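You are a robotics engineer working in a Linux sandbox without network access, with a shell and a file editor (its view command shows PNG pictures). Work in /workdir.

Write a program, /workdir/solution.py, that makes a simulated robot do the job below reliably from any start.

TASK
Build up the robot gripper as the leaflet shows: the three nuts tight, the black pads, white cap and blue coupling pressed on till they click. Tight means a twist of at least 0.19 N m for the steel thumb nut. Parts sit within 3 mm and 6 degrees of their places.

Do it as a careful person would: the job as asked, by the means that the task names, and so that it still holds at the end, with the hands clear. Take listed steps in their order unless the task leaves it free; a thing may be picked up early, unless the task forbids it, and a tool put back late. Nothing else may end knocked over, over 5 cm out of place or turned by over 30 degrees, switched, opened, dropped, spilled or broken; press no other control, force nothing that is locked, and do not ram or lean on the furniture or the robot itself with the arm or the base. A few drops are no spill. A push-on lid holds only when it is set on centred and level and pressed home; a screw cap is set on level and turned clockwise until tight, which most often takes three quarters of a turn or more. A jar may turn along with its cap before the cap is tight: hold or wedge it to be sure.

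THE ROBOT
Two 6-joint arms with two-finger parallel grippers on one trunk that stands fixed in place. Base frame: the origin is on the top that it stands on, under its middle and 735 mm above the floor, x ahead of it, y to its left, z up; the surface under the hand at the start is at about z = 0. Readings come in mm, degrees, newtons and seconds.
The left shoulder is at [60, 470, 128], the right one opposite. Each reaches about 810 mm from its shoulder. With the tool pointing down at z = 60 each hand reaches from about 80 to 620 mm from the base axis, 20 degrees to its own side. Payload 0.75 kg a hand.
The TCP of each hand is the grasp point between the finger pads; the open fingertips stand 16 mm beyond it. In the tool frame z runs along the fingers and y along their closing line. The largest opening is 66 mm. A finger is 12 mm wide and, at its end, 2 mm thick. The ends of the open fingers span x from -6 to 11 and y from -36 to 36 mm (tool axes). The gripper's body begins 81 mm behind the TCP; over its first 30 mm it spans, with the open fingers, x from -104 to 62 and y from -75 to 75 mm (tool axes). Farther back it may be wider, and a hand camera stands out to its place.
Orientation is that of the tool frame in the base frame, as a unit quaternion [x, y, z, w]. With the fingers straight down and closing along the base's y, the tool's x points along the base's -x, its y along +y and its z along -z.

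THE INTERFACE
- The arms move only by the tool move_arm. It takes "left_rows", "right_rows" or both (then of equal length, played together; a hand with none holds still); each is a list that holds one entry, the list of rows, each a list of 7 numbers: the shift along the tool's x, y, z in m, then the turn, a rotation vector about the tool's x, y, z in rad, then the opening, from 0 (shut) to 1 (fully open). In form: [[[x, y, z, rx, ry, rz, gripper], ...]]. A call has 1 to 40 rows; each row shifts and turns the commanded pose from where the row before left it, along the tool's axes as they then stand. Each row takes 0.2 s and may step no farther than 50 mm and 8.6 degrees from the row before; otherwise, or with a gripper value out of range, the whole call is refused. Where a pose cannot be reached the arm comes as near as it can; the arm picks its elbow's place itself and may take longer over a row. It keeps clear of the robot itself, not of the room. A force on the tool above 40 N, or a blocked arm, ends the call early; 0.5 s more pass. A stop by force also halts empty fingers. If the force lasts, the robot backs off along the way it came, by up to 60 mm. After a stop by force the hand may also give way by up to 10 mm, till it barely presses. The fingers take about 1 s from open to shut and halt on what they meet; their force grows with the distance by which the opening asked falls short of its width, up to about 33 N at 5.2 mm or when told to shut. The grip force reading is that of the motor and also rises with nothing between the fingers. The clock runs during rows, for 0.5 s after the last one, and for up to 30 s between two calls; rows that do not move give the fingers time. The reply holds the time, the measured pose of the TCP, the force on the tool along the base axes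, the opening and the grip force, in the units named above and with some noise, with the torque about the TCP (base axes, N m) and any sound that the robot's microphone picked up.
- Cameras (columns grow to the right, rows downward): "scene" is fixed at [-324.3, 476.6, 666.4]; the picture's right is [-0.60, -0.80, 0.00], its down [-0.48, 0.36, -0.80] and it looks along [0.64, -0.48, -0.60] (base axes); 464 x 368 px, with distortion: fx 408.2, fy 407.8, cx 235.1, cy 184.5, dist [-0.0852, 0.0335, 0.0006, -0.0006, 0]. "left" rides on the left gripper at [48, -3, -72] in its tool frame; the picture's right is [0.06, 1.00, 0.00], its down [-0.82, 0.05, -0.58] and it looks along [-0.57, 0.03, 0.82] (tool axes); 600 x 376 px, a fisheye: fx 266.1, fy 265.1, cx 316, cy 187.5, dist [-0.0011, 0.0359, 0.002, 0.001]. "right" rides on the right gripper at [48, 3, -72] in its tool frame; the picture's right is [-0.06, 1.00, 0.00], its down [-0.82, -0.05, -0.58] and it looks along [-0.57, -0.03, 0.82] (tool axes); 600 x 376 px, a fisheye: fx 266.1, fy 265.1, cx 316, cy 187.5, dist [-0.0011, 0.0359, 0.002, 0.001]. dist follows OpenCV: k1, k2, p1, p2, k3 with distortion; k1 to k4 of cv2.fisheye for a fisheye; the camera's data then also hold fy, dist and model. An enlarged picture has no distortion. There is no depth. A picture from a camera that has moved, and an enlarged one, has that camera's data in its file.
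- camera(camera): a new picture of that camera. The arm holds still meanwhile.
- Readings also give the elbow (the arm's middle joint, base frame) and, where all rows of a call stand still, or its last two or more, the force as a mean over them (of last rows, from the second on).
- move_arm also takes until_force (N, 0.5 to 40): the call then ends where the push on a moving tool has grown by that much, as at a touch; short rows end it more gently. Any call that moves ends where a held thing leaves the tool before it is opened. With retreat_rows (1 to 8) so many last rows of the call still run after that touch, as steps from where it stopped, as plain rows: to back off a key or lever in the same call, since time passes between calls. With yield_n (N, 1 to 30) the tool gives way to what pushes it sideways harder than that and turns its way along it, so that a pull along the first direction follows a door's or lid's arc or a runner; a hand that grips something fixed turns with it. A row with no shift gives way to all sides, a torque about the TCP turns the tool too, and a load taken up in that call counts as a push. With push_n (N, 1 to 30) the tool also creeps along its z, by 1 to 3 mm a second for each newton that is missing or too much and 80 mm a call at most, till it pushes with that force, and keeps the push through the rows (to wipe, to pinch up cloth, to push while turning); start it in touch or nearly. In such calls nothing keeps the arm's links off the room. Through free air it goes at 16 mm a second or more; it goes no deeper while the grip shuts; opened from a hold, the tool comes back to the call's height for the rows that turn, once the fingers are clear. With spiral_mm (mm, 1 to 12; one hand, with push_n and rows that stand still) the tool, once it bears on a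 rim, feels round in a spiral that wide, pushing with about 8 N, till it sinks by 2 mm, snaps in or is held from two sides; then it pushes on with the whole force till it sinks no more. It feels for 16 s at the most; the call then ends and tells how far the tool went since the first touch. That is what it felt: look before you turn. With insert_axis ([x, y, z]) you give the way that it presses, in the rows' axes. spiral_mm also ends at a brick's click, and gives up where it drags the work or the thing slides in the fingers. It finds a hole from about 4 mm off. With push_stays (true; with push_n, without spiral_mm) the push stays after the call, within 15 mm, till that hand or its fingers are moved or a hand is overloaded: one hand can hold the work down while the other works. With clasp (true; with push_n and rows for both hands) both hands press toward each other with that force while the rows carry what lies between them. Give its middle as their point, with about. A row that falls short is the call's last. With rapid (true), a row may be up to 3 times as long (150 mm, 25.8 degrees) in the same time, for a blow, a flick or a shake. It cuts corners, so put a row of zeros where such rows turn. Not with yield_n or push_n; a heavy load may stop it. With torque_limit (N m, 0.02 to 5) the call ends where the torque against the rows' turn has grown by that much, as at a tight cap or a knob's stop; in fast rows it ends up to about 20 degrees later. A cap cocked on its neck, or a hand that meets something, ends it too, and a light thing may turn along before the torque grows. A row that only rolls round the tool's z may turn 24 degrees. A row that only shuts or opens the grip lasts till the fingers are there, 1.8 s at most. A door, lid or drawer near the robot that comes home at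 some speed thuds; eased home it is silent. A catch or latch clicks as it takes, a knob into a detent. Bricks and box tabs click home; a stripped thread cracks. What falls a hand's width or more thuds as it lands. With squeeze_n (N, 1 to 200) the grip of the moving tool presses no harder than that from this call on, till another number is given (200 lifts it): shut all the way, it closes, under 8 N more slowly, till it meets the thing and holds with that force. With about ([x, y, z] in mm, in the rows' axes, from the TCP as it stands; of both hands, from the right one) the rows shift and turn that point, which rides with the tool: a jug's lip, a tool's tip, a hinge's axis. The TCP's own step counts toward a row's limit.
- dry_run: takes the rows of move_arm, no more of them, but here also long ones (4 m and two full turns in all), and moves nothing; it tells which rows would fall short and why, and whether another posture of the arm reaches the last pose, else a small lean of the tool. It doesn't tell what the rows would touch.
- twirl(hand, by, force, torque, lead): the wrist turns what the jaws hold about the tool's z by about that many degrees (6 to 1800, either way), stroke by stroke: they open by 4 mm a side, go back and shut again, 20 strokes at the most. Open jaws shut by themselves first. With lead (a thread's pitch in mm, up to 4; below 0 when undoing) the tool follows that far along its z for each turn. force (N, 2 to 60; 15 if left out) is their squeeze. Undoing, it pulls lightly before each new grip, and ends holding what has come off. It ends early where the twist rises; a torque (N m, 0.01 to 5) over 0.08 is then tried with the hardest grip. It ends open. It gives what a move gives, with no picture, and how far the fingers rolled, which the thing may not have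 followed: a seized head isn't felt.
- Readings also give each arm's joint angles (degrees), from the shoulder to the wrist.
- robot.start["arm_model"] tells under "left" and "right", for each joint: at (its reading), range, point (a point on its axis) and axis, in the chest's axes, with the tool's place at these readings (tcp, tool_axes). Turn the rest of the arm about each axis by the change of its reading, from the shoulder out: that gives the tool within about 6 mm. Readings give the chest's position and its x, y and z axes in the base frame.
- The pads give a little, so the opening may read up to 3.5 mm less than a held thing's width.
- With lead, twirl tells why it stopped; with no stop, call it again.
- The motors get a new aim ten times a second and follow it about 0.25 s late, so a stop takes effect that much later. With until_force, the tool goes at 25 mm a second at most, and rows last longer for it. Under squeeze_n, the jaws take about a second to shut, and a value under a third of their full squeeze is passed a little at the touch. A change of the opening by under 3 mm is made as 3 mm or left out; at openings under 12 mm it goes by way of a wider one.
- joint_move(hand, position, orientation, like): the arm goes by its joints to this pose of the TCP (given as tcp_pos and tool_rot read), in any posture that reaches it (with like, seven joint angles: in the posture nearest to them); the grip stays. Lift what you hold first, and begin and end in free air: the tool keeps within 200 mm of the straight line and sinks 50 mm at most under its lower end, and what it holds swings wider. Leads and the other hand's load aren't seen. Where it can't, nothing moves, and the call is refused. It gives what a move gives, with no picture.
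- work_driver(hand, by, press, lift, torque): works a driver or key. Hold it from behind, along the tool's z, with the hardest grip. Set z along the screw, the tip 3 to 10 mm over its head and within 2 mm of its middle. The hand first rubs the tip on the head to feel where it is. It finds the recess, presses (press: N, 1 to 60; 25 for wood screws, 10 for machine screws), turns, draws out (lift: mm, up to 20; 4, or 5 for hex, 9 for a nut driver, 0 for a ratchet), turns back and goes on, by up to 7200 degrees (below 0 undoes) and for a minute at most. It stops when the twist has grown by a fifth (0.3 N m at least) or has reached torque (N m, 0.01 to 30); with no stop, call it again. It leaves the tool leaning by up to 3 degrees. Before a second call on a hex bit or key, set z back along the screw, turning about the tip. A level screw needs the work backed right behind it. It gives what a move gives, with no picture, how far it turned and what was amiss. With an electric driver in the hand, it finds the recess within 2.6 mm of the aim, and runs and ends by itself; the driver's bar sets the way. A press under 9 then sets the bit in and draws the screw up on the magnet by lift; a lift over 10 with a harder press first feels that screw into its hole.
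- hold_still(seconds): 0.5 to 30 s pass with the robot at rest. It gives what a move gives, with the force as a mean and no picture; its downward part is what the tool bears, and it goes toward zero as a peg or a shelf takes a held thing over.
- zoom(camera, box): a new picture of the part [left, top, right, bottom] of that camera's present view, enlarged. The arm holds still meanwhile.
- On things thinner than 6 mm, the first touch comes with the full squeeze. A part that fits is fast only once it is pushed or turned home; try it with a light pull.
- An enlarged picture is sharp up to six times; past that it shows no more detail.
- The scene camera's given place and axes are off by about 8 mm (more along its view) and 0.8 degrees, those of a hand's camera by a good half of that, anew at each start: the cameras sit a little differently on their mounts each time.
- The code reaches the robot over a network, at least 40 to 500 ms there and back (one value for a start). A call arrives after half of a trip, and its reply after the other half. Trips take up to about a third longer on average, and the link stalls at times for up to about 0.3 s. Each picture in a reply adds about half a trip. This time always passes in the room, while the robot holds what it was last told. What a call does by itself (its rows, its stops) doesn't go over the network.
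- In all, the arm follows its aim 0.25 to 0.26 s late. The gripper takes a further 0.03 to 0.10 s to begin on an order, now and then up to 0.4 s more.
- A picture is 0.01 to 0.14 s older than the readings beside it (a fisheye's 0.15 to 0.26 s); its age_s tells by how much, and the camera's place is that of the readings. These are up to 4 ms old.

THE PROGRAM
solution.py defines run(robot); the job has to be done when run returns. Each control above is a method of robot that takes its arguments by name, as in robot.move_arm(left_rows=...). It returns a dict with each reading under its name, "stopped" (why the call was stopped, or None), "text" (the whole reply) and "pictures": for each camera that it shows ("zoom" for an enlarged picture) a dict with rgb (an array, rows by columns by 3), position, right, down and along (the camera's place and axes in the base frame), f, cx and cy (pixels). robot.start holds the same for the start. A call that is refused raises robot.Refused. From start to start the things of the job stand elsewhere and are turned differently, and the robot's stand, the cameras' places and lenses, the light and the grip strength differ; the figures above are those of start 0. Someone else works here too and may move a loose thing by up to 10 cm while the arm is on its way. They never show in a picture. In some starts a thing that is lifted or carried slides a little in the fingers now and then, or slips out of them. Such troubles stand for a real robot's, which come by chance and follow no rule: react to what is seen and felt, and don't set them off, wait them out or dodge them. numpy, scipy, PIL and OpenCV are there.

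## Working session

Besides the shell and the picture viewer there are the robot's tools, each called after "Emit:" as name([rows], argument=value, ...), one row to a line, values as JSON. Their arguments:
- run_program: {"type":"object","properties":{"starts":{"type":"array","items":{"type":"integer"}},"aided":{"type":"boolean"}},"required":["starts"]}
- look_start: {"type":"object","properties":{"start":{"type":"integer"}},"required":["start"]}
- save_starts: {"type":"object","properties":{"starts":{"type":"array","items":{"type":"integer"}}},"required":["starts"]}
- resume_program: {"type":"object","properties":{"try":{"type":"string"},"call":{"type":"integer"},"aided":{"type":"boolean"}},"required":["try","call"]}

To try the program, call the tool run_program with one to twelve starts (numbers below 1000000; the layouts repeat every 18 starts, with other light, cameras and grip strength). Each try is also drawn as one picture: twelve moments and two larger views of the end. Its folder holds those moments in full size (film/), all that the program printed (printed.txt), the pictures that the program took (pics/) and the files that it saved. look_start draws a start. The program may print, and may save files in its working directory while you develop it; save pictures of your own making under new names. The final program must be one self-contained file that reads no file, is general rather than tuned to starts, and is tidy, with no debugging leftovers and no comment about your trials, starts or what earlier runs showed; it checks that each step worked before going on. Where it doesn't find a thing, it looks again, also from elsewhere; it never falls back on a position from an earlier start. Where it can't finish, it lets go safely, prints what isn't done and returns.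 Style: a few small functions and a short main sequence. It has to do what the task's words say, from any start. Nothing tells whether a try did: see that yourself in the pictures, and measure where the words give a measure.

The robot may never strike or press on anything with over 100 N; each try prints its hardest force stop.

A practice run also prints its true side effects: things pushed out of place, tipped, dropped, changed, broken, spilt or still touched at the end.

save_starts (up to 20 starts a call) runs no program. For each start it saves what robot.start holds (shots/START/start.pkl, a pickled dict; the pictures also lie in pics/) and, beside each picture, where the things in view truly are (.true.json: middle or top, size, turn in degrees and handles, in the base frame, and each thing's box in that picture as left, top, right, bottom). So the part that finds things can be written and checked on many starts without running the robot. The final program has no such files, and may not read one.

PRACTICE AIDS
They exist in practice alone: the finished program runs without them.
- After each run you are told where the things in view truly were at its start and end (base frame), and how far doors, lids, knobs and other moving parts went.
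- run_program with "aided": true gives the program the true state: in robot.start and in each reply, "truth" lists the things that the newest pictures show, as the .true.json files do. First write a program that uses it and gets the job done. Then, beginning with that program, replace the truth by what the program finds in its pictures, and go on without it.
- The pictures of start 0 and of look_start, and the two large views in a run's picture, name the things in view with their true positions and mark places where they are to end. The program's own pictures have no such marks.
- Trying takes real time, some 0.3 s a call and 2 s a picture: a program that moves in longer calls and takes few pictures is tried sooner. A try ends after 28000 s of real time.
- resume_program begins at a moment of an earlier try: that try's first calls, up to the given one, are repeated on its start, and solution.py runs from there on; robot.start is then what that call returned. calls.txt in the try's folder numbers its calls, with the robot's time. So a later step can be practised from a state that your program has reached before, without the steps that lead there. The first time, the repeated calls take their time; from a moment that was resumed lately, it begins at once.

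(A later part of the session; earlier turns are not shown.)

```bash
cd /workdir; cat src/d_kin.py src/e_parts.py src/f_arm.py
```

```text
# ---------------------------------------------------------------- the arms' kinematics

UPPER, UPPER_RISE, FOREARM, HAND = 305.85, 78.77, 300.0, 199.75
LOWEST = np.array([-120, -80, 21, -130, 18, -165])
HIGHEST = np.array([120, 64, 150, 130, 122, 165])
PLAY = np.array([0.15, 0.6, 0.22, 0.15, 0.18, 0.1])  # half of each joint's dead band
SIGN = {"left": -1, "right": 1}
MOUNT = {"left": nudge([47.5, -3.0, -70.7, -28.06, -26.45, 83.65]),
         "right": nudge([47.5, 2.9, -71.7, -26.87, -28.52, 90.24])}


def shoulder(side):
    return np.array([60.0, -470.0 * SIGN[side], 128.0])


def forward(side, q):
    """The pose of the TCP at six joint angles."""
    s = SIGN[side]
    elbow = shift(*shoulder(side)) @ rz(s * q[0]) @ ry(q[1] - UPPER_RISE) @ shift(UPPER)
    wrist = elbow @ ry(q[2] - 90 + UPPER_RISE) @ shift(FOREARM)
    return wrist @ rx(s * q[3]) @ ry(q[4]) @ rx(s * q[5]) @ shift(HAND) @ ry(90)


def inverse(side, pose):
    """The joint angles, elbow up, that bring the TCP to a pose (or nearest, with a straight arm); takes arrays too."""
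    s, (x, y, z, place) = SIGN[side], np.moveaxis(pose[..., :3, :], (-1, -2), (0, 1))
    wrist = ((place - HAND * z).T - shoulder(side)).T
    far = np.clip(np.linalg.norm(wrist, axis=0), 20, UPPER + FOREARM - 1e-6)
    rise, heading = np.arctan2(wrist[2], np.hypot(wrist[0], wrist[1])), np.arctan2(wrist[1], wrist[0])
    above = np.arccos((UPPER ** 2 + far ** 2 - FOREARM ** 2) / (2 * UPPER * far))
    below = np.arccos((FOREARM ** 2 + far ** 2 - UPPER ** 2) / (2 * FOREARM * far))

    def from_forearm(v):
        out, across = np.cos(heading) * v[0] + np.sin(heading) * v[1], np.cos(heading) * v[1] - np.sin(heading) * v[0]
        cos, sin = np.cos(below - rise), np.sin(below - rise)
        return cos * out - sin * v[2], across, sin * out + cos * v[2]

    x, y, z = map(from_forearm, (x, y, z))
    angles = [s * heading, -rise - above, above + below, s * np.arctan2(z[1], -z[2]), np.arccos(np.clip(z[0], -1, 1)),
              s * np.arctan2(y[0], -x[0])]
    return np.degrees(np.stack(angles, -1)) + [0, UPPER_RISE, 90 - UPPER_RISE, 0, 0, 0]


def raised(side, q, height):
    """The posture with the tool that much higher, drawn in toward the shoulder if it has to be."""
    pose = shift(z=height) @ forward(side, q)
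    wrist = pose[:3, 3] - HAND * pose[:3, 2] - shoulder(side)
    out = min(1.0, np.sqrt(max(592 ** 2 - wrist[2] ** 2, 0)) / np.hypot(*wrist[:2]))
    return np.clip(inverse(side, shift(*(wrist[:2] * (out - 1))) @ pose), LOWEST, HIGHEST) if height else q


def sweep(side, postures, pace=30.0):
    """Postures in between the given ones, no more than pace mm or 7 degrees apart."""
    path = []
    for a, b in zip(postures, postures[1:]):
        marks = [forward(side, q) for q in np.linspace(a, b, 9)]
        steps = np.array([six_of(inv(m) @ n) for m, n in zip(marks, marks[1:])]) * 8
        count = np.maximum(np.linalg.norm(steps[:, :3], axis=1) / pace, np.linalg.norm(steps[:, 3:], axis=1) / 7)
        path += list(np.linspace(a, b, int(np.ceil(count.max())) + 1)[1:])
    return path


# ---------------------------------------------------------------- the gripper

TIP_X, TIP_Z, FULL = 3.2, 16.8, 66.0  # the middle of the fingertips' end; the widest opening


def finger_section(back, width, flares=(0.265, 0.265)):
    """The corners of one finger's cross-section, that far behind its tip."""
    xs = (-5.4 - flares[0] * back, 5.4 + flares[1] * back)
    return [(TIP_X + x, width / 2 + y, TIP_Z - back) for x in xs for y in (0.085 * back, 2 + 0.3 * back)]


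@functools.lru_cache(maxsize=None)
def fingers(width):
    """Both fingers, a little oversized, as what they hide."""
    shape = Shape()
    corners = np.array(finger_section(0, width) + finger_section(66, width))
    for side in (-1, 1):
        shape.hull([(c + d) * [1, side, 1] for c in corners for d in itertools.product((-0.5, 0.5), repeat=3)])
    return shape


def fingertips(width):
    """The edges of the fingertips that the hand's camera sees."""
    shape = Shape()
    for side in (-1, 1):
        far, near, rim, root = np.array([(-2.14, width / 2, 16.85), (8.47, width / 2, 16.85),
                                         (8.47, width / 2 + 1.75, 16.85), (-7.93, width / 2 + 1.85, -5.15)]) * [1, side, 1]
        shape.line(root, far).line(far, near).line(near, rim)
    return shape


@functools.lru_cache(maxsize=None)
def skin(width):
    """Points on the gripper's skin, and the room that each of them needs."""
    points = []
    for back in (0, 3, 6, 10, 14, 19, 24, 30, 37, 45, 54, 64, 75):
        a, b, c, d = np.array(finger_section(back, width, (0.36, 0.2)))
        count = 4 if back < 10 else 5
        points += [p * [1, side, 1] for p in (*np.linspace(a, c, count), *np.linspace(b, d, count)) for side in (-1, 1)]
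    for xs, ys, zs in (((-22, 22), np.linspace(-75, 75, 11), (-72, -111)), ((36, 50, 62), (-12, 0, 12), (-62, -78, -95)),
                       (np.linspace(-104, -30, 6), (-24, 0, 24), (-83, -125)), ((-35, 35), (-35, 35), (-140, -170, -200))):
        points += list(itertools.product(xs, ys, zs))
    points = np.array(points, float)
    return points, 0.6 + 0.03 * (TIP_Z - points[:, 2]) + 0.05 * np.maximum(-40 - points[:, 2], 0)


# ---------------------------------------------------------------- the kit

WOOD, GREY, GOLD, RED, BLUE, CORK, OTHER, HIDDEN = range(8)
TOP = 58.0  # the height of the body's top, in which its frame lies


def body_shape():
    shape = Shape(2.0).drum(79.5, -TOP, -12)
    for slot in map(rz, (0, 120, 240)):
        turned = yaw_of(slot)
        shape.ring(79.7, 0, first=turned + 10, last=turned + 110)
        shape.path([(78.6, 12.73), (27, 12.73), (27, -12.73), (78.6, -12.73)], 0, slot)
        shape.hull(apply(slot, [(x, y, z) for z in (-12, 0) for x, y in [(22, 12.8), (0, 25.5)] + [
            (79.5 * np.cos(a), 79.5 * np.sin(a)) for a in np.radians(np.linspace(9.3, 110.7, 9))]]))
        shape.ring(4, -2.58, *apply(slot, [43, 0, 0])[:2])
        for side in (-32, 32):
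            shape.ring(4.36, 0.89, *apply(slot @ rz(side), [68, 0, 0])[:2])
    shape.drum(26.8, -12, 0).ring(2.95, 44.6).rod(3.99, 0, 43.6)
    return shape.ring(2.98, 11.5, -61.9).rod(3.92, 0, 10.5, -61.9)


def star_shape():
    shape = Shape().drum(11, 0, 8).ring(5.35, 8).ring(5.35, 0)
    for angle in (0, 120, 240):
        for z in (0, 8):
            shape.path([(9.8, 4.9), (40.5, 4.9), (40.5, -4.9), (9.8, -4.9)], z, rz(angle))
            shape.ring(11, z, first=angle + 27, last=angle + 93)
        shape.block((0, 40.5), (-4.9, 4.9), (0, 8), rz(angle))
    return shape


def cork_shape():
    shape = Shape(2.0).box((-45.8, 45.8), (-69.8, 69.8), (0, 15))
    for y in (-48, 0, 48):
        shape.ring(5.5, 15, -26, y).ring(4, 15, 26, y)
    return shape


Grasp = collections.namedtuple("Grasp", "tool width cost")  # tool: the TCP's pose in the part's frame
PINCH = shift(TIP_X, 0, TIP_Z - 4)  # the point between the fingertips, in the tool's frame
ACROSS, ALONG, ENDS = np.eye(4), rz(90), rx(90)  # the fingers close along a part's y, x or z
LEANS = sorted({0, 8, 16, 24, 31, 38, 45, 52, 60, 75} | {90, 105, 120, 135, 150, 165, 180})


class Kind:
    """A sort of part. Its frame lies in the middle of its underside as it is built in."""

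    def __init__(self, name, colour, shape, holds, rests, period=360, flips=False, shade=(0.4, 9.0), fill=0.7,
                 squeeze=200):
        """holds: (point, closing line, width, cost); rests: the ways it can lie; period: of its turning symmetry;
        shade: its brightness over the table's; fill: the least share of it that shows its colour."""
        self.name, self.colour, self.shape, self.shade, self.fill = name, colour, shape, shade, fill
        self.period, self.squeeze = period, squeeze
        self.points = np.vstack(shape.corners)
        self.middle = shift(z=self.points[:, 2].max() / 2)
        self.size = np.linalg.norm(self.points - self.middle[:3, 3], axis=1).max()
        self.rests = [self.laid(rest) for rest in rests]
        self.turns = np.array([rz(angle) for angle in range(0, 360, period)])
        self.alike = np.vstack([self.turns, self.middle @ rx(180) @ inv(self.middle) @ self.turns][:1 + flips])
        self.grasps = [Grasp(shift(*point) @ line @ ry(180 + lean) @ rz(half) @ shift(z=-back) @ inv(PINCH), width,
                             cost + 9 * back)
                       for point, line, width, cost in holds for lean in LEANS + [-a for a in LEANS[1:-1]]
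                       for half in ((0,) if period < 120 and line is ACROSS else (0, 180)) for back in (0, 1.5, 3)]

    def laid(self, rest):
        """Its pose when it lies on the table that way, with its middle over the origin."""
        pose = rest @ inv(self.middle)
        return shift(z=-apply(pose, self.points)[:, 2].min()) @ pose


BODY = body_shape()
UP, LYING, OVER = np.eye(4), ry(90), rx(180)
JAW = Kind("base jaw", GREY,
           Shape().box((-23.9, 23.9), (-11.9, 11.9), (0, 20)).ring(6.1, 20, -10).ring(6.1, 0, -10)
           .rod(2.85, 20, 47.3, 13).ring(2.4, 48, 13),
           [((0, 0, 17), ACROSS, 24, 0), ((0, 0, 10), ACROSS, 24, 3), ((-14, 0, 12), ACROSS, 24, 20),
            ((14, 0, 12), ACROSS, 24, 20), ((0, 0, 10), ALONG, 48, 25)],
           [UP, rx(90), rx(-90), ry(90), ry(-90)], shade=(0.75, 9), fill=0.3)
DOWEL = Kind("brass dowel", GOLD,
             Shape(0.7).rod(5, 1, 20).ring(4, 21).ring(5, 20).ring(5, 1).ring(4, 0).drum(4, 0, 21),
             [((0, 0, 16.5), ACROSS, 10, 0), ((0, 0, 10.5), ACROSS, 10, 3), ((0, 0, 10.5), ENDS, 21, 30)],
             [UP, LYING], 15, True, fill=0.45)
FINGER = Kind("red finger", RED,
              Shape().box((-30.9, 30.9), (-10.9, 10.9), (0, 12)).ring(4.5, 12, 19).ring(6.2, 12, -4).ring(4.5, 0, 19)
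              .ring(6.2, 0, -4).ring(8, 15, -21).ring(5.1, 15, -21).drum(8, 12, 15, -21),
              [((0, 0, 6), ACROSS, 22, 0), ((-16, 0, 6), ACROSS, 22, 20), ((16, 0, 6), ACROSS, 22, 20),
               ((0, 0, 6), ALONG, 62, 45)],
              [UP, rx(90), rx(-90), OVER @ ry(-2.9)], fill=0.55)
NUT = Kind("thumb nut", GREY,
           Shape().rod(12.8, 1, 14).ring(12, 15).ring(4.15, 15).ring(12, 0).ring(4.15, 0).drum(12, 0, 15),
           [((-2.7, 0, 7), ACROSS, 26, 0), ((0, 0, 7.5), ENDS, 15, 30)], [UP, LYING], 15, True,
           shade=(0.75, 9), fill=0.3)
SPRING = Kind("spring", GREY,
              Shape(0.7).rod(7.4, 0, 25.4).ring(7.4, 25.4).ring(6, 25.4).ring(7.4, 0.6),
              [((0, 0, 20), ACROSS, 15, 0), ((0, 0, 13), ACROSS, 15, 5)], [UP, LYING], 15, True,
              shade=(0.7, 9), fill=0.15, squeeze=18)
STAR = Kind("yellow star", GOLD, star_shape(), [((22, 0, 5), ACROSS, 10, 0), ((32, 0, 5), ACROSS, 10, 20)],
            [UP], 120, True)
COUPLING = Kind("blue coupling", BLUE,
                Shape(0.7).rod(8, 0.5, 20.5).ring(8, 0.5).ring(5.25, 0).ring(8, 20.5).ring(6.5, 22).drum(6.5, 0, 22)
                .rod(5.5, 22, 25).ring(5.5, 25).ring(2.1, 25),
                [((0, 0, 15), ACROSS, 16, 0), ((0, 0, 10), ACROSS, 16, 10), ((0, 0, 20), ACROSS, 16, 40),
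                 ((0, 0, 2), ACROSS, 16, 40), ((0, 0, 12.5), ENDS, 25, 30)],
                [LYING, UP, OVER], 15, fill=0.3)
CAP = Kind("white cap", GREY, Shape(0.7).rod(8.5, 0, 12).ring(8.5, 0).ring(8.5, 12).ring(7, 13.5).drum(7, 0, 13.5),
           [((0, 0, 7), ACROSS, 17, 0), ((0, 0, 7), ENDS, 13.5, 30)], [UP, LYING, OVER], 15, shade=(1.1, 9))
PAD = Kind("black pad", GREY,
           Shape(0.7).rod(4, 1, 10).ring(3, 0).ring(4, 1).ring(7.55, 10).rod(8.15, 11, 37).ring(7, 39).drum(7, 10, 39),
           [((0, 0, 28), ACROSS, 16.5, 0), ((0, 0, 21), ACROSS, 16.5, 10), ((0, 0, 36), ACROSS, 16.5, 40),
            ((0, 0, 12), ACROSS, 16.5, 40), ((0, 0, 19.5), ENDS, 39, 30)],
           [LYING, OVER], 15, shade=(0, 0.75))
KINDS = (JAW, DOWEL, FINGER, NUT, SPRING, STAR, COUPLING, CAP, PAD)
PRESSED = (COUPLING, CAP, PAD)

# The leaflet's steps. pose: in the body's frame; entry: how far above that the part meets its pin or hole;
# rest: how far above it the part is let go, or stops until it is screwed or pressed.
Seat = collections.namedtuple("Seat", "name kind slot pose entry rest")
SEATS = [Seat(kind.name + ("" if slot is None else f" {slot + 1}"), kind, slot, rz(120 * (slot or 0)) @ pose, entry, rest)
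         for kind, slots, pose, entry, rest in (
             (JAW, range(3), shift(53.5, 0, -12), 12, 0), (DOWEL, range(3), shift(43, 0, -2.6), 10.6, 0),
             (FINGER, range(3), shift(47, 0, 8), 28, 0), (NUT, range(3), shift(66, 0, 20), 16, 6.5),
             (SPRING, [None], shift(), 44.6, 8), (STAR, [None], rz(60) @ shift(z=26), 18.6, 0),
             (COUPLING, [None], shift(-61.9), 11.5, 4), (CAP, [None], shift(z=35.2), 9.4, 2),
             (PAD, range(3), shift(26, 0, 13.4), 9.6, 2)) for slot in slots]


# ---------------------------------------------------------------- an arm

class Mishap(Exception):
    """Something has not gone as planned."""


def upward(tool):
    """The steepest way up that the open fingers can take."""
    return unit([0, 0, 1] - tool[2, 1] * tool[:3, 1])


class Arm:
    """One arm. Its poses are true ones: the readings with the errors that the calibration has found."""

    def __init__(self, robot, side):
        self.robot, self.side, self.lens = robot, side, robot.start["pictures"].get(side)
        self.errors = np.zeros(12)  # of the six joints, then of the camera's mount
        self.slack = PLAY.copy()  # the side of its dead band on which each joint's command stands
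        self.lead = -self.slack  # how far else the commands have to lead the joints
        self.opening, self.home = FULL, False  # home: whether the last part has clicked or has got tight
        self.adrift = True  # whether the robot's command may differ from the one kept here
        self.kind = self.held = None  # the part between the fingers, and its pose in the tool's frame
        self.note(robot.start)
        self.anchor()

    def note(self, reply):
        """Take in a reply; the TCP's place is read more finely than the joints."""
        self.reply, self.width = reply, reply[self.side + "_grip_width"]
        self.home = "snap" in reply["text"] or "click" in reply["text"] or self.home and "pop" not in reply["text"]
        self.adrift = "out of reach" in reply["text"] or self.adrift
        q = np.delete(reply[self.side + "_joint angles"], 2)
        here = forward(self.side, q)[:3, 3]
        rates = np.array([forward(self.side, q + step)[:3, 3] - here for step in np.eye(6) * 0.01]).T / 0.01
        self.read = q + np.linalg.pinv(rates) @ (reply[self.side + "_tcp_pos"] - here)

    @property
    def joints(self):
        return self.read + self.errors[:6]

    @property
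    def pose(self):
        return forward(self.side, self.joints)

    @property
    def mount(self):
        return MOUNT[self.side] @ nudge(self.errors[6:])

    @property
    def aim(self):
        return forward(self.side, self.aimed)

    @property
    def load(self):
        """Points of what the fingers hold, in the tool's frame."""
        return apply(self.held, self.kind.points) if self.kind else PINCH[None, :3, 3]

    def spare(self, q):
        """How far a posture keeps off the joints' ends; takes arrays too."""
        return np.minimum(q - self.errors[:6] - LOWEST, HIGHEST - q + self.errors[:6]).min(-1)

    def anchor(self):
        """Take the command to stand where the arm does, as it does after a stop."""
        self.aimed = self.edge = self.joints
        self.command, self.adrift = forward(self.side, self.read), True

    def align(self):
        """In free air: set the robot's command to the one kept here."""
        turned = Rotation.from_matrix(self.command[:3, :3]).as_quat()
        with contextlib.suppress(self.robot.Refused):
            self.note(self.robot.joint_move(hand=self.side, position=self.command[:3, 3].tolist(),
                                            orientation=turned.tolist(), like=self.reply[self.side + "_joint angles"]))
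            self.adrift = False

    def follow(self, path, **options):
        """Pass through joint postures, leading each joint over its dead band; tells whether the torque limit ended that."""
        rows = []
        for q in path:
            onward = (q - self.edge) * np.sign(self.slack)
            turns = onward < -0.03 - PLAY / 4
            self.slack, self.edge = np.where(turns, -self.slack, self.slack), np.where(turns | (onward > 0), q, self.edge)
            before, self.aimed = self.command, q
            self.command = forward(self.side, np.clip(q - self.errors[:6] + self.lead + self.slack, LOWEST - 3.5, HIGHEST + 3.5))
            step = six_of(inv(before) @ self.command)
            pieces = int(max(np.linalg.norm(step[:3]) / 49, np.linalg.norm(step[3:]) / 8.4)) + 1
            for k in range(pieces):
                row = six_of(inv(nudge(step * k / pieces)) @ nudge(step * (k + 1) / pieces))
                rows.append([*(row[:3] / 1000).tolist(), *np.radians(row[3:]).tolist(), self.opening / FULL])
        for first in range(0, len(rows), 40):
            try:
                self.note(self.robot.move_arm(**{self.side + "_rows": [rows[first:first + 40]]}, **options))
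            except self.robot.Refused as refusal:
                self.reply = dict(self.reply, stopped=str(refusal))
            if self.reply["stopped"]:
                self.anchor()
                if "torque grew" in self.reply["stopped"]:
                    return True
                raise Mishap(self.reply["stopped"])
        return False

    def learn(self, share=1.0):
        """In free air: lead the command from now on by that share of what the arm has fallen short."""
        self.lead = np.clip(self.lead + share * (self.aimed - self.joints), -3, 3)

    def line(self, goal, pace=12.0):
        """Go straight to a pose from the one last aimed at, pace mm a row."""
        start = self.aim
        way = six_of(inv(start) @ goal)
        count = int(max(np.linalg.norm(way[:3]) / pace, np.linalg.norm(way[3:]) / 5)) + 1
        shares = np.r_[np.arange(1, count), count - 0.3, count] / count
        self.follow([inverse(self.side, start @ nudge(way * share)) for share in shares])

    def rise(self, far, up):
        self.line(shift(*far * up) @ self.aim, 8)

    def push(self, done, give):
        """Aim lower and lower till done() holds, or till the tool trails by that much or pushes hard; tells which."""
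        while not done():
            if (self.pose - self.aim)[2, 3] > give or self.reply[self.side + "_force"][2] > 30:
                return False
            self.line(shift(z=-3) @ self.aim, 3)
            say('    push', (self.pose - self.aim)[:3, 3], self.pose[2, 3].round(1), self.reply[self.side + '_force'], self.home)  # DEV
        return True

    def ease(self):
        """Take back a push."""
        self.line(shift(z=max((self.pose - self.aim)[2, 3] - 1, 0)) @ self.aim, 4)

    def roll(self, angle, dwell=0, **options):
        """Turn the last joint alone, to that angle, and stay there for some rows."""
        path = np.linspace(self.aimed, np.r_[self.aimed[:5], angle], int(abs(angle - self.aimed[5]) / 8) + 2)
        return self.follow([*path[1:], *[path[-1]] * dwell], **options)

    def reach(self, goal, within=0.6, point=PINCH, tries=6, up=None):
        """Come down on a pose, and again till a point that rides with the tool stands that near its place.

        The tool rights itself a little on the way down, so that every joint ends up on the same side of its dead band."""
        out = unit((goal[:3, 3] - shoulder(self.side)) * [1, 1, 0])
        lean = np.cross(-goal[:3, 2], 1.7 * np.cross([0, 0, 1], out) - 1.4 * out)
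        pivot, up = shift(*(goal @ point)[:3, 3]), upward(goal) if up is None else up
        path = [inverse(self.side, shift(*far * up) @ pivot @ turn(share * lean) @ inv(pivot) @ goal)
                for far, share in ((14, 0.3), (26, 1), (26, 1), (18, 0.65), (10, 0.3), (4.5, 0.1), (1.2, 0), (0, 0))]
        lead, off = self.lead, np.zeros(3)
        for attempt in range(tries):
            self.follow((sweep(self.side, [self.aimed, path[1]], 15) if attempt == 0 else path[:2]) + path[2:])
            before, off = off, (self.pose @ point - goal @ point)[:3, 3]
            say('      reach', off, round(np.linalg.norm(six_of(inv(goal) @ self.pose)[3:]), 2))  # DEV
            if np.hypot(*off[:2]) < within * (1 + 0.1 * attempt) and abs(off[2]) < 1.2 + within:
                break
            if np.linalg.norm(before) > 5 and off @ before > 0.7 * before @ before:
                self.lead = lead
                self.follow([self.joints])
                raise Mishap("something holds the hand back")
            self.learn(1.0 if np.linalg.norm(off * [1, 1, 0.5]) > 1.8 else 0.6)

    def grip(self, opening, **options):
        self.opening = float(np.clip(opening, 0, FULL))
        self.follow([self.aimed], **options)

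    def look(self, point, radius):
        """An enlarged view of the ball of that radius round a point."""
        x, y, z = apply(inv(self.pose @ self.mount), point)
        middle = [self.lens["cx"], self.lens["cy"]] + self.lens["f"] * np.arctan2(np.hypot(x, y), z) * unit([x, y])
        half = int(np.clip(self.lens["f"] * np.arctan2(radius, np.linalg.norm([x, y, z])), 50, 150))
        u, v = np.clip(middle, half, np.array(self.lens["rgb"].shape[1::-1]) - half).astype(int).tolist()
        picture = self.robot.zoom(camera=self.side, box=[u - half, v - half, u + half, v + half])["pictures"]["zoom"]
        return View(picture, self)
```

```bash
cd /workdir; cat src/g_scene.py src/h_calib.py src/i_find.py src/i_strays.py
```

```text
# ---------------------------------------------------------------- what stands on the table

class Thing:
    def __init__(self, shape, pose, kind=None, loose=False):
        self.shape, self.pose, self.kind, self.loose, self.score = shape, pose, kind, loose, 0.0


class Scene:
    """The things that are known, and the ways of an arm among them."""

    def __init__(self, arms):
        stand = Shape().drum(50, 0, 62).block((-22, 22), (-22, 22), (0, 700), ry(-12))
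        foot = Shape().drum(78, 0, 190).drum(112, 0, 22)
        self.fixtures = [Thing(stand, np.eye(4))] + [Thing(foot, shift(*shoulder(side)[:2])) for side in SIGN]
        self.arms, self.busy, self.body, self.things, self.built = arms, None, None, [], {}
        self.filled = None  # the seat in which a part has been left that is not yet known to be home
        self.setbacks = []  # the tool poses at which something has gone wrong with the present sort of part

    def gaps(self, points, but=(), most=40.0):
        """Per point: how far it is from the nearest thing, if that is no farther than most."""
        gaps = np.full(len(points), most)
        for thing in self.fixtures + self.things:
            near = np.linalg.norm(points - thing.pose[:3, 3], axis=1) < thing.shape.radius + most
            if thing not in but and near.any():
                gaps[near] = np.minimum(gaps[near], thing.shape.gaps(apply(inv(thing.pose), points[near])))
        return gaps

    def room_for(self, tool, width, but=(), floor=1.0):
        """The least that is left to spare between the gripper and any thing, or floor times that to the table."""
        points, needs = skin(round(width))
        points = apply(tool, points)
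        over = floor * (points[:, 2] - needs).min()
        return over if over < 0 else min(over, (self.gaps(points, but) - needs).min())

    def way_up(self, tool, width):
        """The way up from a pose, along the open fingers' faces, that leaves them the most room."""
        def room(angle):
            up = apply(turn(angle * tool[:3, 1]), upward(tool))
            rooms = [min(self.room_for(shift(*far * up) @ tool, width), far / 4) for far in (12, 24, 38, 54, 70)]
            return sum(rooms) + 3 * min(rooms) - 0.25 * abs(angle)

        return apply(turn(max((0, 18, -18, 36, -36), key=room) * tool[:3, 1]), upward(tool))

    def go(self, arm, goal):
        """Take an arm to a posture, with the other one parked out of its way."""
        for other in self.arms:
            if other is not arm and effort(other.joints, PARKED) > 30:
                self.travel(other, PARKED)
        self.busy = arm
        self.travel(arm, goal)

    def travel(self, arm, goal):
        """Take an arm to a posture: up, over whatever lies between, and down."""
        def room(q):
            tool = forward(arm.side, q)
            load = apply(tool, arm.load)
            return min(self.gaps(load).min(), load[:, 2].min(),
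                       *(self.room_for(tool, width) for width in {arm.width, arm.opening or arm.width}))

        best = None
        for height in (0, 80, 110, 140, 170, 210, 260, 320):
            rises = [max(height - forward(arm.side, q)[2, 3], 0) for q in (arm.joints, goal)]
            via = [raised(arm.side, q, rise) for q, rise in zip((arm.joints, goal), rises)]
            across = via[:1] + sweep(arm.side, via, 12)
            gone = 12 * np.arange(len(across))
            needs = np.minimum(0.4 * np.minimum(rises[0] + gone, rises[1] + gone[::-1]) - 1, 22)
            worst = min(room(q) - need for q, need in zip(across, needs))
            if best is None or worst > best[0] + 1:
                best = worst, via
            if worst >= 0:
                break
        path = sweep(arm.side, [arm.joints, *best[1], goal]) or [goal]
        before = path[-2] if len(path) > 1 else arm.joints
        arm.follow([(arm.joints * 2 + path[0]) / 3, *path[:-1], (before + goal * 2) / 3, goal, goal])
        if arm.adrift:
            arm.align()
        arm.learn(0.7)


PARKED = np.array([5.0, -25, 110, 0, 95, 0])
DOWN = ry(180)  # the tool pointing straight down
SIGHT = 14.0  # the camera sees best along a line this far off the tool's axis


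def viewing_pose(arm, point, far, yaw, lean):
    """The tool pose that shows a point from that far, along a line that leans from the vertical."""
    tool = rz(yaw) @ ry(lean + SIGHT) @ DOWN
    sight = apply(tool @ ry(-SIGHT), [0, 0, far])
    return shift(*(point - sight - apply(tool, arm.mount[:3, 3]))) @ tool


def effort(a, b):
    return np.abs((a - b) * [2, 1, 1, 0.5, 0.5, 0.25]).sum()


def vantage(scene, arm, point, far, leans=(0, -15, 15, -30, 30), yaws=range(0, 360, 20)):
    """The cost and the posture of the handiest view of a point, or None."""
    options = []
    for yaw, lean in itertools.product(yaws, leans):
        q = inverse(arm.side, viewing_pose(arm, point, far, yaw, lean))
        if arm.spare(q) > 0:
            options.append((effort(q, arm.joints) + 8 * abs(lean) + abs(q[3]), q))
    options.sort(key=lambda option: option[0])
    return next((o for o in options if scene.room_for(forward(arm.side, o[1]), FULL) > 18), None)


# ---------------------------------------------------------------- colours

def hues(view):
    """Per pixel: how red and how yellow it is, whatever its brightness."""
    tone = np.log(cv2.GaussianBlur(view.rgb.astype(np.float32), (0, 0), 1.3) + 6)
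    return tone[..., :2] - tone[..., 1:]


def silhouette(view, solids, grow=0):
    """The pixels that (shape, pose) pairs cover."""
    mask = np.zeros(view.rgb.shape[:2], np.uint8)
    for shape, pose in solids:
        for corners in shape.corners:
            local = apply(inv(view.pose) @ pose, corners)
            if local[:, 2].min() > 1:
                pixels = (view.centre + view.f * local[:, :2] / local[:, 2:]).clip(-3e4, 3e4)
                cv2.fillConvexPoly(mask, cv2.convexHull(pixels.astype(np.int32)), 1)
    return cv2.dilate(mask, cv2.getStructuringElement(cv2.MORPH_ELLIPSE, (2 * grow + 1,) * 2)) > 0


def learn_wood(arm, views):
    """The table's hue in this arm's camera is the commonest warm one."""
    found = np.vstack([hues(view)[::8, ::8].reshape(-1, 2) for view in views if view.arm is arm])
    arm.wood = np.median(found[found.sum(1) > np.percentile(found.sum(1), 25)], axis=0)


def colours(view):
    """Per pixel: its colour, told from the table's."""
    if "colours" not in view.cache:
        off = hues(view) - view.arm.wood
        hidden = silhouette(view, view.screens[:1], 6)
        plain = (np.abs(off).max(2) < 0.07) & ~hidden
        if plain.mean() > 0.1:
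            off -= np.median(off[plain], axis=0)
        red, yellow = off[..., 0], off[..., 1]
        view.cache["colours"] = np.select(
            [hidden, red > 0.3 + np.maximum(yellow, 0), (red < -0.25) & (yellow > -0.1), yellow > 0.16,
             red + yellow < -0.75, 0.6 * red + yellow < -0.14, (red > 0.1) & (yellow > -0.05)],
            [HIDDEN, RED, OTHER, GOLD, BLUE, GREY, CORK], WOOD).astype(np.uint8)
    return view.cache["colours"]


CELL = 4.0
GRID = np.stack(np.meshgrid(np.arange(-60, 700, CELL), np.arange(-600, 600, CELL), indexing="ij"), -1)


def colours_at(views, height):
    """Per view and per cell of the grid at that height: the colour seen there."""
    points = np.dstack([GRID, np.full(GRID.shape[:2], height)])
    return np.array([cv2.remap(colours(view), view.project(points).astype(np.float32), None, cv2.INTER_NEAREST,
                               borderValue=HIDDEN) for view in views])


# ---------------------------------------------------------------- the body, and calibrating on it

def find_body(scene, views):
    """Look for a grey disc with table round it, and fit the body there."""
    seen = colours_at(views, TOP)
    grey = ((seen == GREY).sum(0) / np.maximum((seen != HIDDEN).sum(0), 1)).astype(np.float32)
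    radius = np.hypot(*np.mgrid[-30:31, -30:31]) * CELL
    disc, ring = radius < 72, (radius > 92) & (radius < 115)
    score = cv2.filter2D(grey, -1, disc / disc.sum() - ring / ring.sum()) + 1e-3 * (seen != HIDDEN).any(0)
    for thing in scene.fixtures:
        score[np.linalg.norm(GRID - thing.pose[:2, 3], axis=2) < 150] = -1
    middle = np.r_[GRID.reshape(-1, 2)[score.argmax()], TOP]
    scene.body = Thing(BODY, shift(*middle))
    scene.things.append(scene.body)
    for arm in sorted(scene.arms, key=lambda arm: arm is not views[-1].arm):
        for far in (230, 280):
            way = vantage(scene, arm, middle, far)
            if way:
                scene.go(arm, way[1])
                view = arm.look(middle, 105)
                tries = [fit([view], scene.body.shape, shift(*middle) @ rz(yaw), [12, 12, 8, 2, 2, 12]) for yaw in range(0, 120, 30)]
                pose = max(tries, key=lambda t: t[1])[0]
                pose, score = max((fit([view], scene.body.shape, pose @ rz(yaw), [1] * 6) for yaw in (0, 120, 240)), key=lambda t: t[1])[:2]
                if score > 0.6:
                    scene.body.pose = shift(*pose[:2, 3], TOP) @ rz(yaw_of(pose))
                    return True
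    scene.things.remove(scene.body)
    return False


ERROR_SIZES = np.array([1.2, 0.6, 0.6, 3.0, 2.5, 3.0, 4, 4, 8, 0.6, 0.6, 0.6])
SIGHTINGS = ((0, 0, 200), (70, 25, 170), (140, 0, 170), (140, -35, 200), (50, -35, 170), (-50, -35, 200),
             (-140, -30, 170), (-140, 10, 220), (-70, 25, 190), (0, 20, 160))  # heading, lean, distance


def adjust(scene, sightings, tips):
    """Find the arms' errors and the body's pose that suit all sightings of the body and of the fingertips."""
    def misfit(x):
        body = inv(shift(*x[:3]) @ rz(x[3]))
        errors = dict(zip(scene.arms, x[4:].reshape(2, 12)))
        gaps = [six_of(body @ forward(arm.side, read + errors[arm][:6]) @ MOUNT[arm.side] @ nudge(errors[arm][6:]) @ seen)
                * [3, 3, 3, 7, 7, 7] for arm, read, seen in sightings]
        gaps += [six_of(MOUNT[arm.side] @ nudge(errors[arm][6:]) @ seen) * [3, 3, 3, 0, 0, 2] for arm, seen in tips]
        return np.r_[np.ravel(gaps), (x[2] - TOP) / 0.5, x[4:] / np.tile(ERROR_SIZES, 2)]

    x = np.r_[scene.body.pose[:3, 3], yaw_of(scene.body.pose), np.ravel([arm.errors for arm in scene.arms])]
    x = least_squares(misfit, least_squares(misfit, x, max_nfev=4).x, loss="soft_l1", f_scale=2, max_nfev=6).x
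    scene.body.pose = shift(*x[:3]) @ rz(x[3])
    for arm, errors in zip(scene.arms, x[4:].reshape(2, 12)):
        arm.errors = errors


def calibrate(scene):
    """Let each hand's camera look at the body from all round; tells whether both have seen enough of it."""
    sightings, tips = [], []
    for arm in sorted(scene.arms, key=lambda arm: arm is not scene.busy):
        count = 0
        for heading, lean, far in SIGHTINGS:
            middle = scene.body.pose[:3, 3]
            outward = np.degrees(np.arctan2(*(middle - shoulder(arm.side))[1::-1]))
            way = vantage(scene, arm, middle, far, [lean, lean * 0.7, lean - 12], outward + heading + np.array([0, -15, 15]))
            if way:
                scene.go(arm, way[1])
                view = arm.look(middle, 90)
                sigma = np.array([12, 12, 12, 3.5, 3.5, 3.5]) / (1, 1.7, 2.5, 3.5, 5)[min(count, 4)]
                pose, score, _ = max((fit([view], scene.body.shape, scene.body.pose, sigma * k) for k in (0.4, 1)), key=lambda t: t[1])
                say('calib', arm.side, heading, lean, six_of(inv(scene.body.pose) @ pose), round(score, 2))  # DEV
                if score > 0.65:
                    count += 1
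                    sightings.append((arm, view.read, inv(view.pose) @ pose))
                    view.screens = []
                    pose, score, _ = fit([view], fingertips(view.width), view.tool, [1, 1, 1.5, 0.05, 0.05, 0.5])
                    if count > 3 and score > 0.75:
                        tips.append((arm, inv(view.pose) @ pose))
                    adjust(scene, sightings, tips)
        say('errors', arm.side, arm.errors, six_of(scene.body.pose))  # DEV
        if count < 4:
            return False
    return True


def survey(scene, offset=0.0):
    """Views of the whole table within reach, from above."""
    views = []
    for arm in sorted(scene.arms, key=lambda arm: arm is not scene.busy):
        spots = ((290, 420), (470, 420), (480, 250), (280, 255), (100, 260), (110, 85), (280, 85), (450, 80))
        for x, y in spots[::-1 if scene.busy is arm else 1]:
            point = np.array([x + offset, offset / 2 - SIGN[arm.side] * y, 0])
            way = vantage(scene, arm, point, 350)
            if way:
                scene.go(arm, way[1])
                views.append(arm.look(point, 150))
    return views


# ---------------------------------------------------------------- finding the parts

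LEAFLET = 420.0  # its width
SURE = 0.68  # a likeness that needs no second opinion
NEAR = 230.0  # a view from nearer than this overrules the earlier ones


def patches(mask):
    count, labels = cv2.connectedComponents(mask.astype(np.uint8))
    return [labels == k for k in range(1, count)]


def morph(mask, how, *size):
    return cv2.morphologyEx(np.uint8(mask), how, np.ones((size[0], size[-1]))) > 0


def mark_boards(scene, views):
    """Note the cork boards, and whatever stands on one that is not the kit's own."""
    seen = colours_at(views, 15)
    share = np.isin(seen, (CORK, GOLD, RED, BLUE)).sum(0) / np.maximum((seen != HIDDEN).sum(0), 1)
    for patch in patches(morph(share > 0.3, cv2.MORPH_OPEN, 3)):
        if (patch & (seen == CORK).any(0)).sum() * CELL ** 2 > 3000:
            middle, size, angle = cv2.minAreaRect(GRID[patch].astype(np.float32))
            pose = shift(*middle) @ rz(angle + 90 * (size[0] > size[1]))
            view = min(views, key=lambda view: np.linalg.norm(view.project([*middle, 15]) - view.centre))
            found, score, _ = max((fit([view], cork_shape(), pose @ rz(half), [7, 7, 1, 0.3, 0.3, 4]) for half in (0, 180)),
                                  key=lambda t: t[1])
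            laden = np.isin(seen, (GOLD, RED, BLUE)).any(0)[morph(patch, cv2.MORPH_ERODE, 7)].mean() > 0.1
            say('cork', middle, size, score, np.isin(seen, (GOLD, RED, BLUE)).any(0)[morph(patch, cv2.MORPH_ERODE, 7)].mean())  # DEV
            rough = Shape().block(*np.outer(np.sort(size) / 2 + 8, [-1, 1]), (0, 50 if laden else 17))
            scene.things.append(Thing(rough, pose) if laden or score < 0.55 else Thing(cork_shape(), found))


def mark_leaflets(scene, views):
    """Note the leaflets, which lean back from a line on the table."""
    seen = colours_at(views, 0)
    solid = (seen == GREY).any(0) & ((seen == WOOD).sum(0) <= (seen == GREY).sum(0) / 4)
    solid[GRID[..., 0] < scene.body.pose[0, 3] + 130] = 0
    solid = morph(morph(solid, cv2.MORPH_CLOSE, 2), cv2.MORPH_OPEN, 9)
    for patch in patches(morph(solid, cv2.MORPH_DILATE, 9, 25)):
        columns = (patch & solid).any(0)
        xs, ys = GRID[(patch & solid).argmax(0), 0, 0][columns], GRID[0, columns, 1]
        front = xs < np.percentile(xs, 30) + 25
        if front.sum() > 12:
            ys, (slope, x) = ys[front], np.polyfit(ys[front], xs[front], 1)
            more = np.clip(LEAFLET - np.ptp(ys), 0, 50) + 4
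            corners = [(x + slope * y + back, y, z) for y in (ys.min() - more, ys.max() + more)
                       for back, z in ((-6, 0), (125, 280), (220, 280), (220, 0))]
            scene.things.append(Thing(Shape().hull(corners), np.eye(4)))


def likeness(view, kind, pose, patch):
    """How well a part at that pose accounts for the edges, the colour and the shade of a patch."""
    inside = silhouette(view, [(kind.shape, pose)]) & ~view.hidden
    own = inside & (colours(view) == kind.colour)
    if own.sum() < max(20, kind.fill * inside.sum()) or kind.colour == GREY and (colours(view)[inside] == GOLD).mean() > 0.3:
        return 0.0
    table = morph(inside, cv2.MORPH_DILATE, 15) & ~inside & ~view.hidden
    shade = np.median(view.rgb[own]) / np.median(view.rgb[table]) if table.any() else kind.shade[0]
    covered = morph(inside, cv2.MORPH_DILATE, 7)[patch].mean()
    view.last = round(own.sum() / inside.sum(), 2), round(float(shade), 2), round(float(covered), 2)  # DEV
    return match([view], kind.shape, pose) * (0.4 + 0.6 * covered) * (1 if kind.shade[0] <= shade <= kind.shade[1] else 0.6)


def level_frame(kind, pose):
    """A level frame in the part's middle."""
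    return shift(*(pose @ kind.middle)[:3, 3])


def guesses(view, patch, kind, rest):
    """The likeliest few poses of a part that lies that way where a patch is, by its edges alone."""
    depth = cv2.distanceTransform(np.uint8(morph(patch, cv2.MORPH_CLOSE, 15)), cv2.DIST_L2, 3)
    seeds = np.array([np.argwhere(patch).mean(0), np.argwhere(depth > 0.9 * depth.max())[0]])[:, ::-1]
    spots = view.on_plane(seeds, min(apply(rest, kind.points)[:, 2].max(), 20) * 0.7)[:, :2]
    steps = np.array([(x, y, 0) for x in range(-8, 9, 2) for y in range(-8, 9, 2)], float)
    blur = 3 if view.pose[2, 3] > NEAR else 6
    tries = []
    for spot in spots[:1 + (np.linalg.norm(spots[0] - spots[1]) > 8)]:
        for yaw in range(0, kind.period if abs(rest[2, 2]) > 0.9 else 360, 15):
            pose = shift(*spot) @ rz(yaw) @ rest
            outline = Outline(view, kind.shape, pose)
            if len(outline.points) > 20:
                score = outline.support(np.c_[steps @ pose[:3, :3], 0 * steps], blur).mean(1)
                tries.append((score.max(), shift(*steps[score.argmax()]) @ pose))
    return sorted(tries, key=lambda t: -t[0])[:3]


def settle(view, patch, kind, pose, sigma):
    """The likeness, kind and pose of a part on the table, fitted from a guess."""
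    pose = fit([view], kind.shape, pose, [sigma, sigma, 1.5, 0.4, 0.4, 5], level_frame(kind, pose))[0]
    return likeness(view, kind, pose, patch), kind, pose


def identify(view, patch, hints, whole):
    """How surely a patch shows a part, its kind and its pose: as a known thing, else in the usual ways to lie, else in any."""
    shown = np.bincount(colours(view)[patch], minlength=8) / patch.sum()
    colour = next((c for c in (RED, BLUE, GOLD) if shown[c] > 0.25), GREY)
    patch = patch & (colours(view) == colour)
    found = [(0.0, None, None)] + [settle(view, patch, t.kind, t.pose, 4) for t in hints if t.kind.colour == colour]
    for rests, doubt in ((slice(1), 0.0), (slice(1, None), 0.08)):
        if whole and patch.sum() > 20 and max(t[0] for t in found) < SURE:
            rough = [(likeness(view, kind, pose, patch) ** 0.3 * score, kind, pose) for kind in KINDS if kind.colour == colour
                     for rest in kind.rests[rests] for score, pose in guesses(view, patch, kind, rest)]
            fitted = [settle(view, patch, kind, pose, 1.5) for score, kind, pose in sorted(rough, key=lambda g: -g[0])[:4] if score]
            found += [(score - doubt, kind, pose) for score, kind, pose in fitted]
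    best = max(found, key=lambda t: t[0])
    if best[1] in (JAW, FINGER, COUPLING, PAD):
        frame = level_frame(*best[1:])
        best = max(best, settle(view, patch, best[1], frame @ rz(180) @ inv(frame) @ best[2], 3), key=lambda t: t[0])
    return best


def in_sight(view, thing):
    """The share of a thing's edges that nothing hides in a view."""
    screens, view.screens = view.screens, []
    whole = Outline(view, thing.shape, thing.pose, framed=False).seen.sum()
    view.screens = screens
    return Outline(view, thing.shape, thing.pose).seen.sum() / max(whole, 1)


def lump(outline):
    """Something unknown that stands on these points of the table."""
    middle = np.r_[outline.mean(0)[:2], 0]
    rim = cv2.convexHull((outline - middle)[:, :2].astype(np.float32))[:, 0]
    return Thing(Shape().hull([(*(0.8 * p), z) for p in rim for z in (0, 20)]), shift(*middle), loose=True)


def lies_as_usual(thing):
    return np.abs((thing.pose @ thing.kind.alike)[:, 2, 2] - thing.kind.rests[0][2, 2]).min() < 0.2


def sighted(scene, view):
    """The loose things that a view shows."""
    coloured = ~np.isin(colours(view), (WOOD, CORK, HIDDEN)) & ~view.hidden
    known = [(t, silhouette(view, [(t.shape, t.pose)], 4)) for t in scene.things if t.kind and lies_as_usual(t)]
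    found = []
    for _ in range(3):
        taken = silhouette(view, [(t.shape, t.pose) for t in found], round(2.5 * view.f / view.pose[2, 3]))
        for patch in patches(morph(coloured & ~taken, cv2.MORPH_CLOSE, 5)):
            outline = view.on_plane(np.argwhere(patch)[:, ::-1], 10)
            area = patch.sum() * (np.linalg.norm(outline[0] - view.pose[:3, 3]) / view.f) ** 2
            if not 35 < area < 5000 or outline[:, 0].mean() < 0:
                continue
            whole = patch[2:-2, 2:-2].sum() == patch.sum()
            score, kind, pose = identify(view, patch, [t for t, covered in known if covered[patch].mean() > 0.2], whole)
            thing = Thing(kind.shape, pose, kind, True) if score > 0.5 else None
            if kind: say('   patch', view.n, outline.mean(0)[:2].round(), round(area), kind and kind.name, round(score, 2), thing and round(in_sight(view, thing), 2), kind and likeness(view, kind, pose, patch) and view.last)  # DEV
            if thing and in_sight(view, thing) > 0.5 and not any(clash(thing, other) for other in found):
                thing.score = score * min(1.0, 0.1 + in_sight(view, thing)) + 0.12 * (distance(view.pose, pose) < NEAR)
                found.append(thing)
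            elif area > 120 and whole and not morph(patch, cv2.MORPH_DILATE, 5)[view.hidden | taken].any():
                found.append(lump(outline))
            else:
                coloured &= ~patch
    return found


def clash(a, b):
    """Whether two things would stand in the same place."""
    return distance(a.pose, b.pose) < 60 and any(
        p.shape.gaps(apply(inv(p.pose) @ q.pose, [c.mean(0) for c in q.shape.corners])).min() < 1 for p, q in ((a, b), (b, a)))


def take_in(scene, view):
    """Bring the list of loose things up to date with a view; gives those that it shows."""
    view.screens = view.screens[:1] + [(t.shape, t.pose) for t in scene.fixtures + scene.things if not t.loose]
    view.hidden = silhouette(view, view.screens, 3)
    found = sighted(scene, view)
    for old in [thing for thing in scene.things if thing.loose]:
        near = distance(view.pose, old.pose) < NEAR
        rivals = [new for new in found if clash(new, old) or new.kind and new.kind is old.kind
                  and distance(new.pose @ new.kind.middle, old.pose @ new.kind.middle) < 9.5]
        covered = silhouette(view, [(old.shape, old.pose)])
        clear = covered[3:-3, 3:-3].sum() == covered.sum() > 0 and view.hidden[covered].mean() < 0.15
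        if old.kind and old.kind.colour == GREY and clear and (colours(view)[covered] == GOLD).mean() > 0.5:
            old.kind, old.score = None, 1.0
        if rivals and max(new.score for new in rivals) < old.score - 0.25 * near:
            found = [new for new in found if new not in rivals]
        elif rivals or clear and (near or (colours(view)[covered] == WOOD).mean() > 0.9):
            scene.things.remove(old)
    scene.things += found
    view.cache.clear()
    return found


def look_over(scene, arm, point, fars, radius):
    """Look down at a spot of the table, from the first of these distances that suits; gives the loose things seen."""
    for far in fars:
        way = vantage(scene, arm, point, far)
        if way:
            scene.go(arm, way[1])
            return take_in(scene, arm.look(point, radius))
    return []


# ---------------------------------------------------------------- finding a part that has fallen on something

def colour_share(view, kind, pose):
    """How much of a part at that pose shows its colour."""
    shown = colours(view)[silhouette(view, [(kind.shape, pose)]) & (colours(view) != HIDDEN)]
    return (shown == kind.colour).sum() / max(len(shown), 1)


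def strike_out(view, thing):
    """Take a thing's own edges out of a view."""
    outline, maps = Outline(view, thing.shape, thing.pose), view.edges(0)
    for pixel, sector in zip(outline.pixels.astype(int).tolist(), outline.sector):
        for near in range(-1, 2):
            cv2.circle(maps[(sector + near) % 12], pixel, 6, 0, -1)
    view.cache = {key: value for key, value in view.cache.items() if key == ("edges", 0) or not isinstance(key, tuple)}


def rough_strays(view, kind, middle):
    """The likeliest few poses of a part that lies at about the height of a point, and within 100 mm of it."""
    steps = np.array([(x, y, 0) for x in range(-10, 11, 2) for y in range(-10, 11, 2)], float)
    spots = [middle + (x, y, 0) for x in range(-88, 89, 22) for y in range(-88, 89, 22) if np.hypot(x, y) < 100]
    tries = []
    for spot, rest in itertools.product(spots, kind.rests):
        for yaw in range(0, kind.period if abs(rest[2, 2]) > 0.9 else 360, 15):
            pose = shift(*spot) @ rz(yaw) @ rest
            outline = Outline(view, kind.shape, pose)
            if len(outline.points) > 0.25 * len(outline.seen):
                score = outline.support(np.c_[steps @ pose[:3, :3], 0 * steps], 3).mean(1)
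                tries.append((score.max(), shift(*steps[score.argmax()]) @ pose))
    tries = sorted(tries, key=lambda t: -t[0])[:150]
    tries = sorted(((score * min(colour_share(view, kind, pose), kind.fill), pose) for score, pose in tries), key=lambda t: -t[0])
    return [pose for score, pose in tries[:10] if score]


def stray_on(host, views, kind):
    """A part that lies on a fixed thing, however tilted, as these views show it; or None."""
    middle = np.r_[host.pose[:2, 3], apply(host.pose, host.shape.corners[0])[:, 2].max() + 8]
    found = [(0.0, None)]
    for view in views:
        strike_out(view, host)
    for view in views:
        for pose in rough_strays(view, kind, middle):
            centre = (pose @ kind.middle)[:3, 3]
            frame = shift(*centre) @ turn(np.degrees(np.cross([0, 0, 1], unit(view.pose[:3, 3] - centre))))
            pose = fit(views, kind.shape, pose, [1.5, 1.5, 12, 12, 12, 6], frame)[0]
            pose, score, _ = fit(views, kind.shape, pose, [1, 1, 2, 5, 5, 2], level_frame(kind, pose))
            sunk = host.shape.gaps((inv(host.pose) @ pose @ kind.middle)[None, :3, 3])[0] < 0
            fill = np.mean([colour_share(other, kind, pose) for other in views])
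            shown = min(in_sight(other, Thing(kind.shape, pose)) for other in views)
            found.append((0.0 if sunk else score * min(1.0, fill / kind.fill) * min(1.0, 0.3 + shown), pose))
    score, pose = max(found, key=lambda t: t[0])
    say('    stray', kind.name, [(round(s, 2), p is None or (p @ kind.middle)[:3, 3].round(), p is None or p[2, :3]) for s, p in sorted(found, key=lambda t: -t[0])[:3]])  # DEV
    return Thing(kind.shape, pose, kind, True) if score > 0.45 else None


def look_on(scene, host, kind):
    """Look from two sides for a part on a fixed thing, and note it."""
    arm, views, spot = scene.busy, [], host.pose[:3, 3]
    arm.opening = FULL
    for leans in ((-16, -8), (22, 12), (0,)):
        way = len(views) < 2 and vantage(scene, arm, spot, 240, leans)
        if way:
            scene.go(arm, way[1])
            views.append(arm.look(spot, 105))
            seen = fit(views[-1:], host.shape, host.pose, [3, 3, 2, 0.6, 0.6, 1])[0]
            views[-1].pose = host.pose @ inv(seen) @ views[-1].pose
    stray = stray_on(host, views, kind)
    scene.things += [stray] if stray else []


def open_seats(scene, kind):
    return [seat for seat in SEATS if seat.kind is kind and seat.name not in scene.built]


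def look_for_stray(scene, kind, spot, far):
    """If a part is missing, look for it on the body and on the kit's board, where these are that near a spot."""
    hosts = [t for t in scene.things if not t.loose and len(t.shape.points)]
    for host in sorted(hosts, key=lambda t: distance(t.pose, shift(*spot))):
        if sum(t.kind is kind for t in scene.things) < len(open_seats(scene, kind)) and distance(host.pose, shift(*spot)) < far:
            look_on(scene, host, kind)
```

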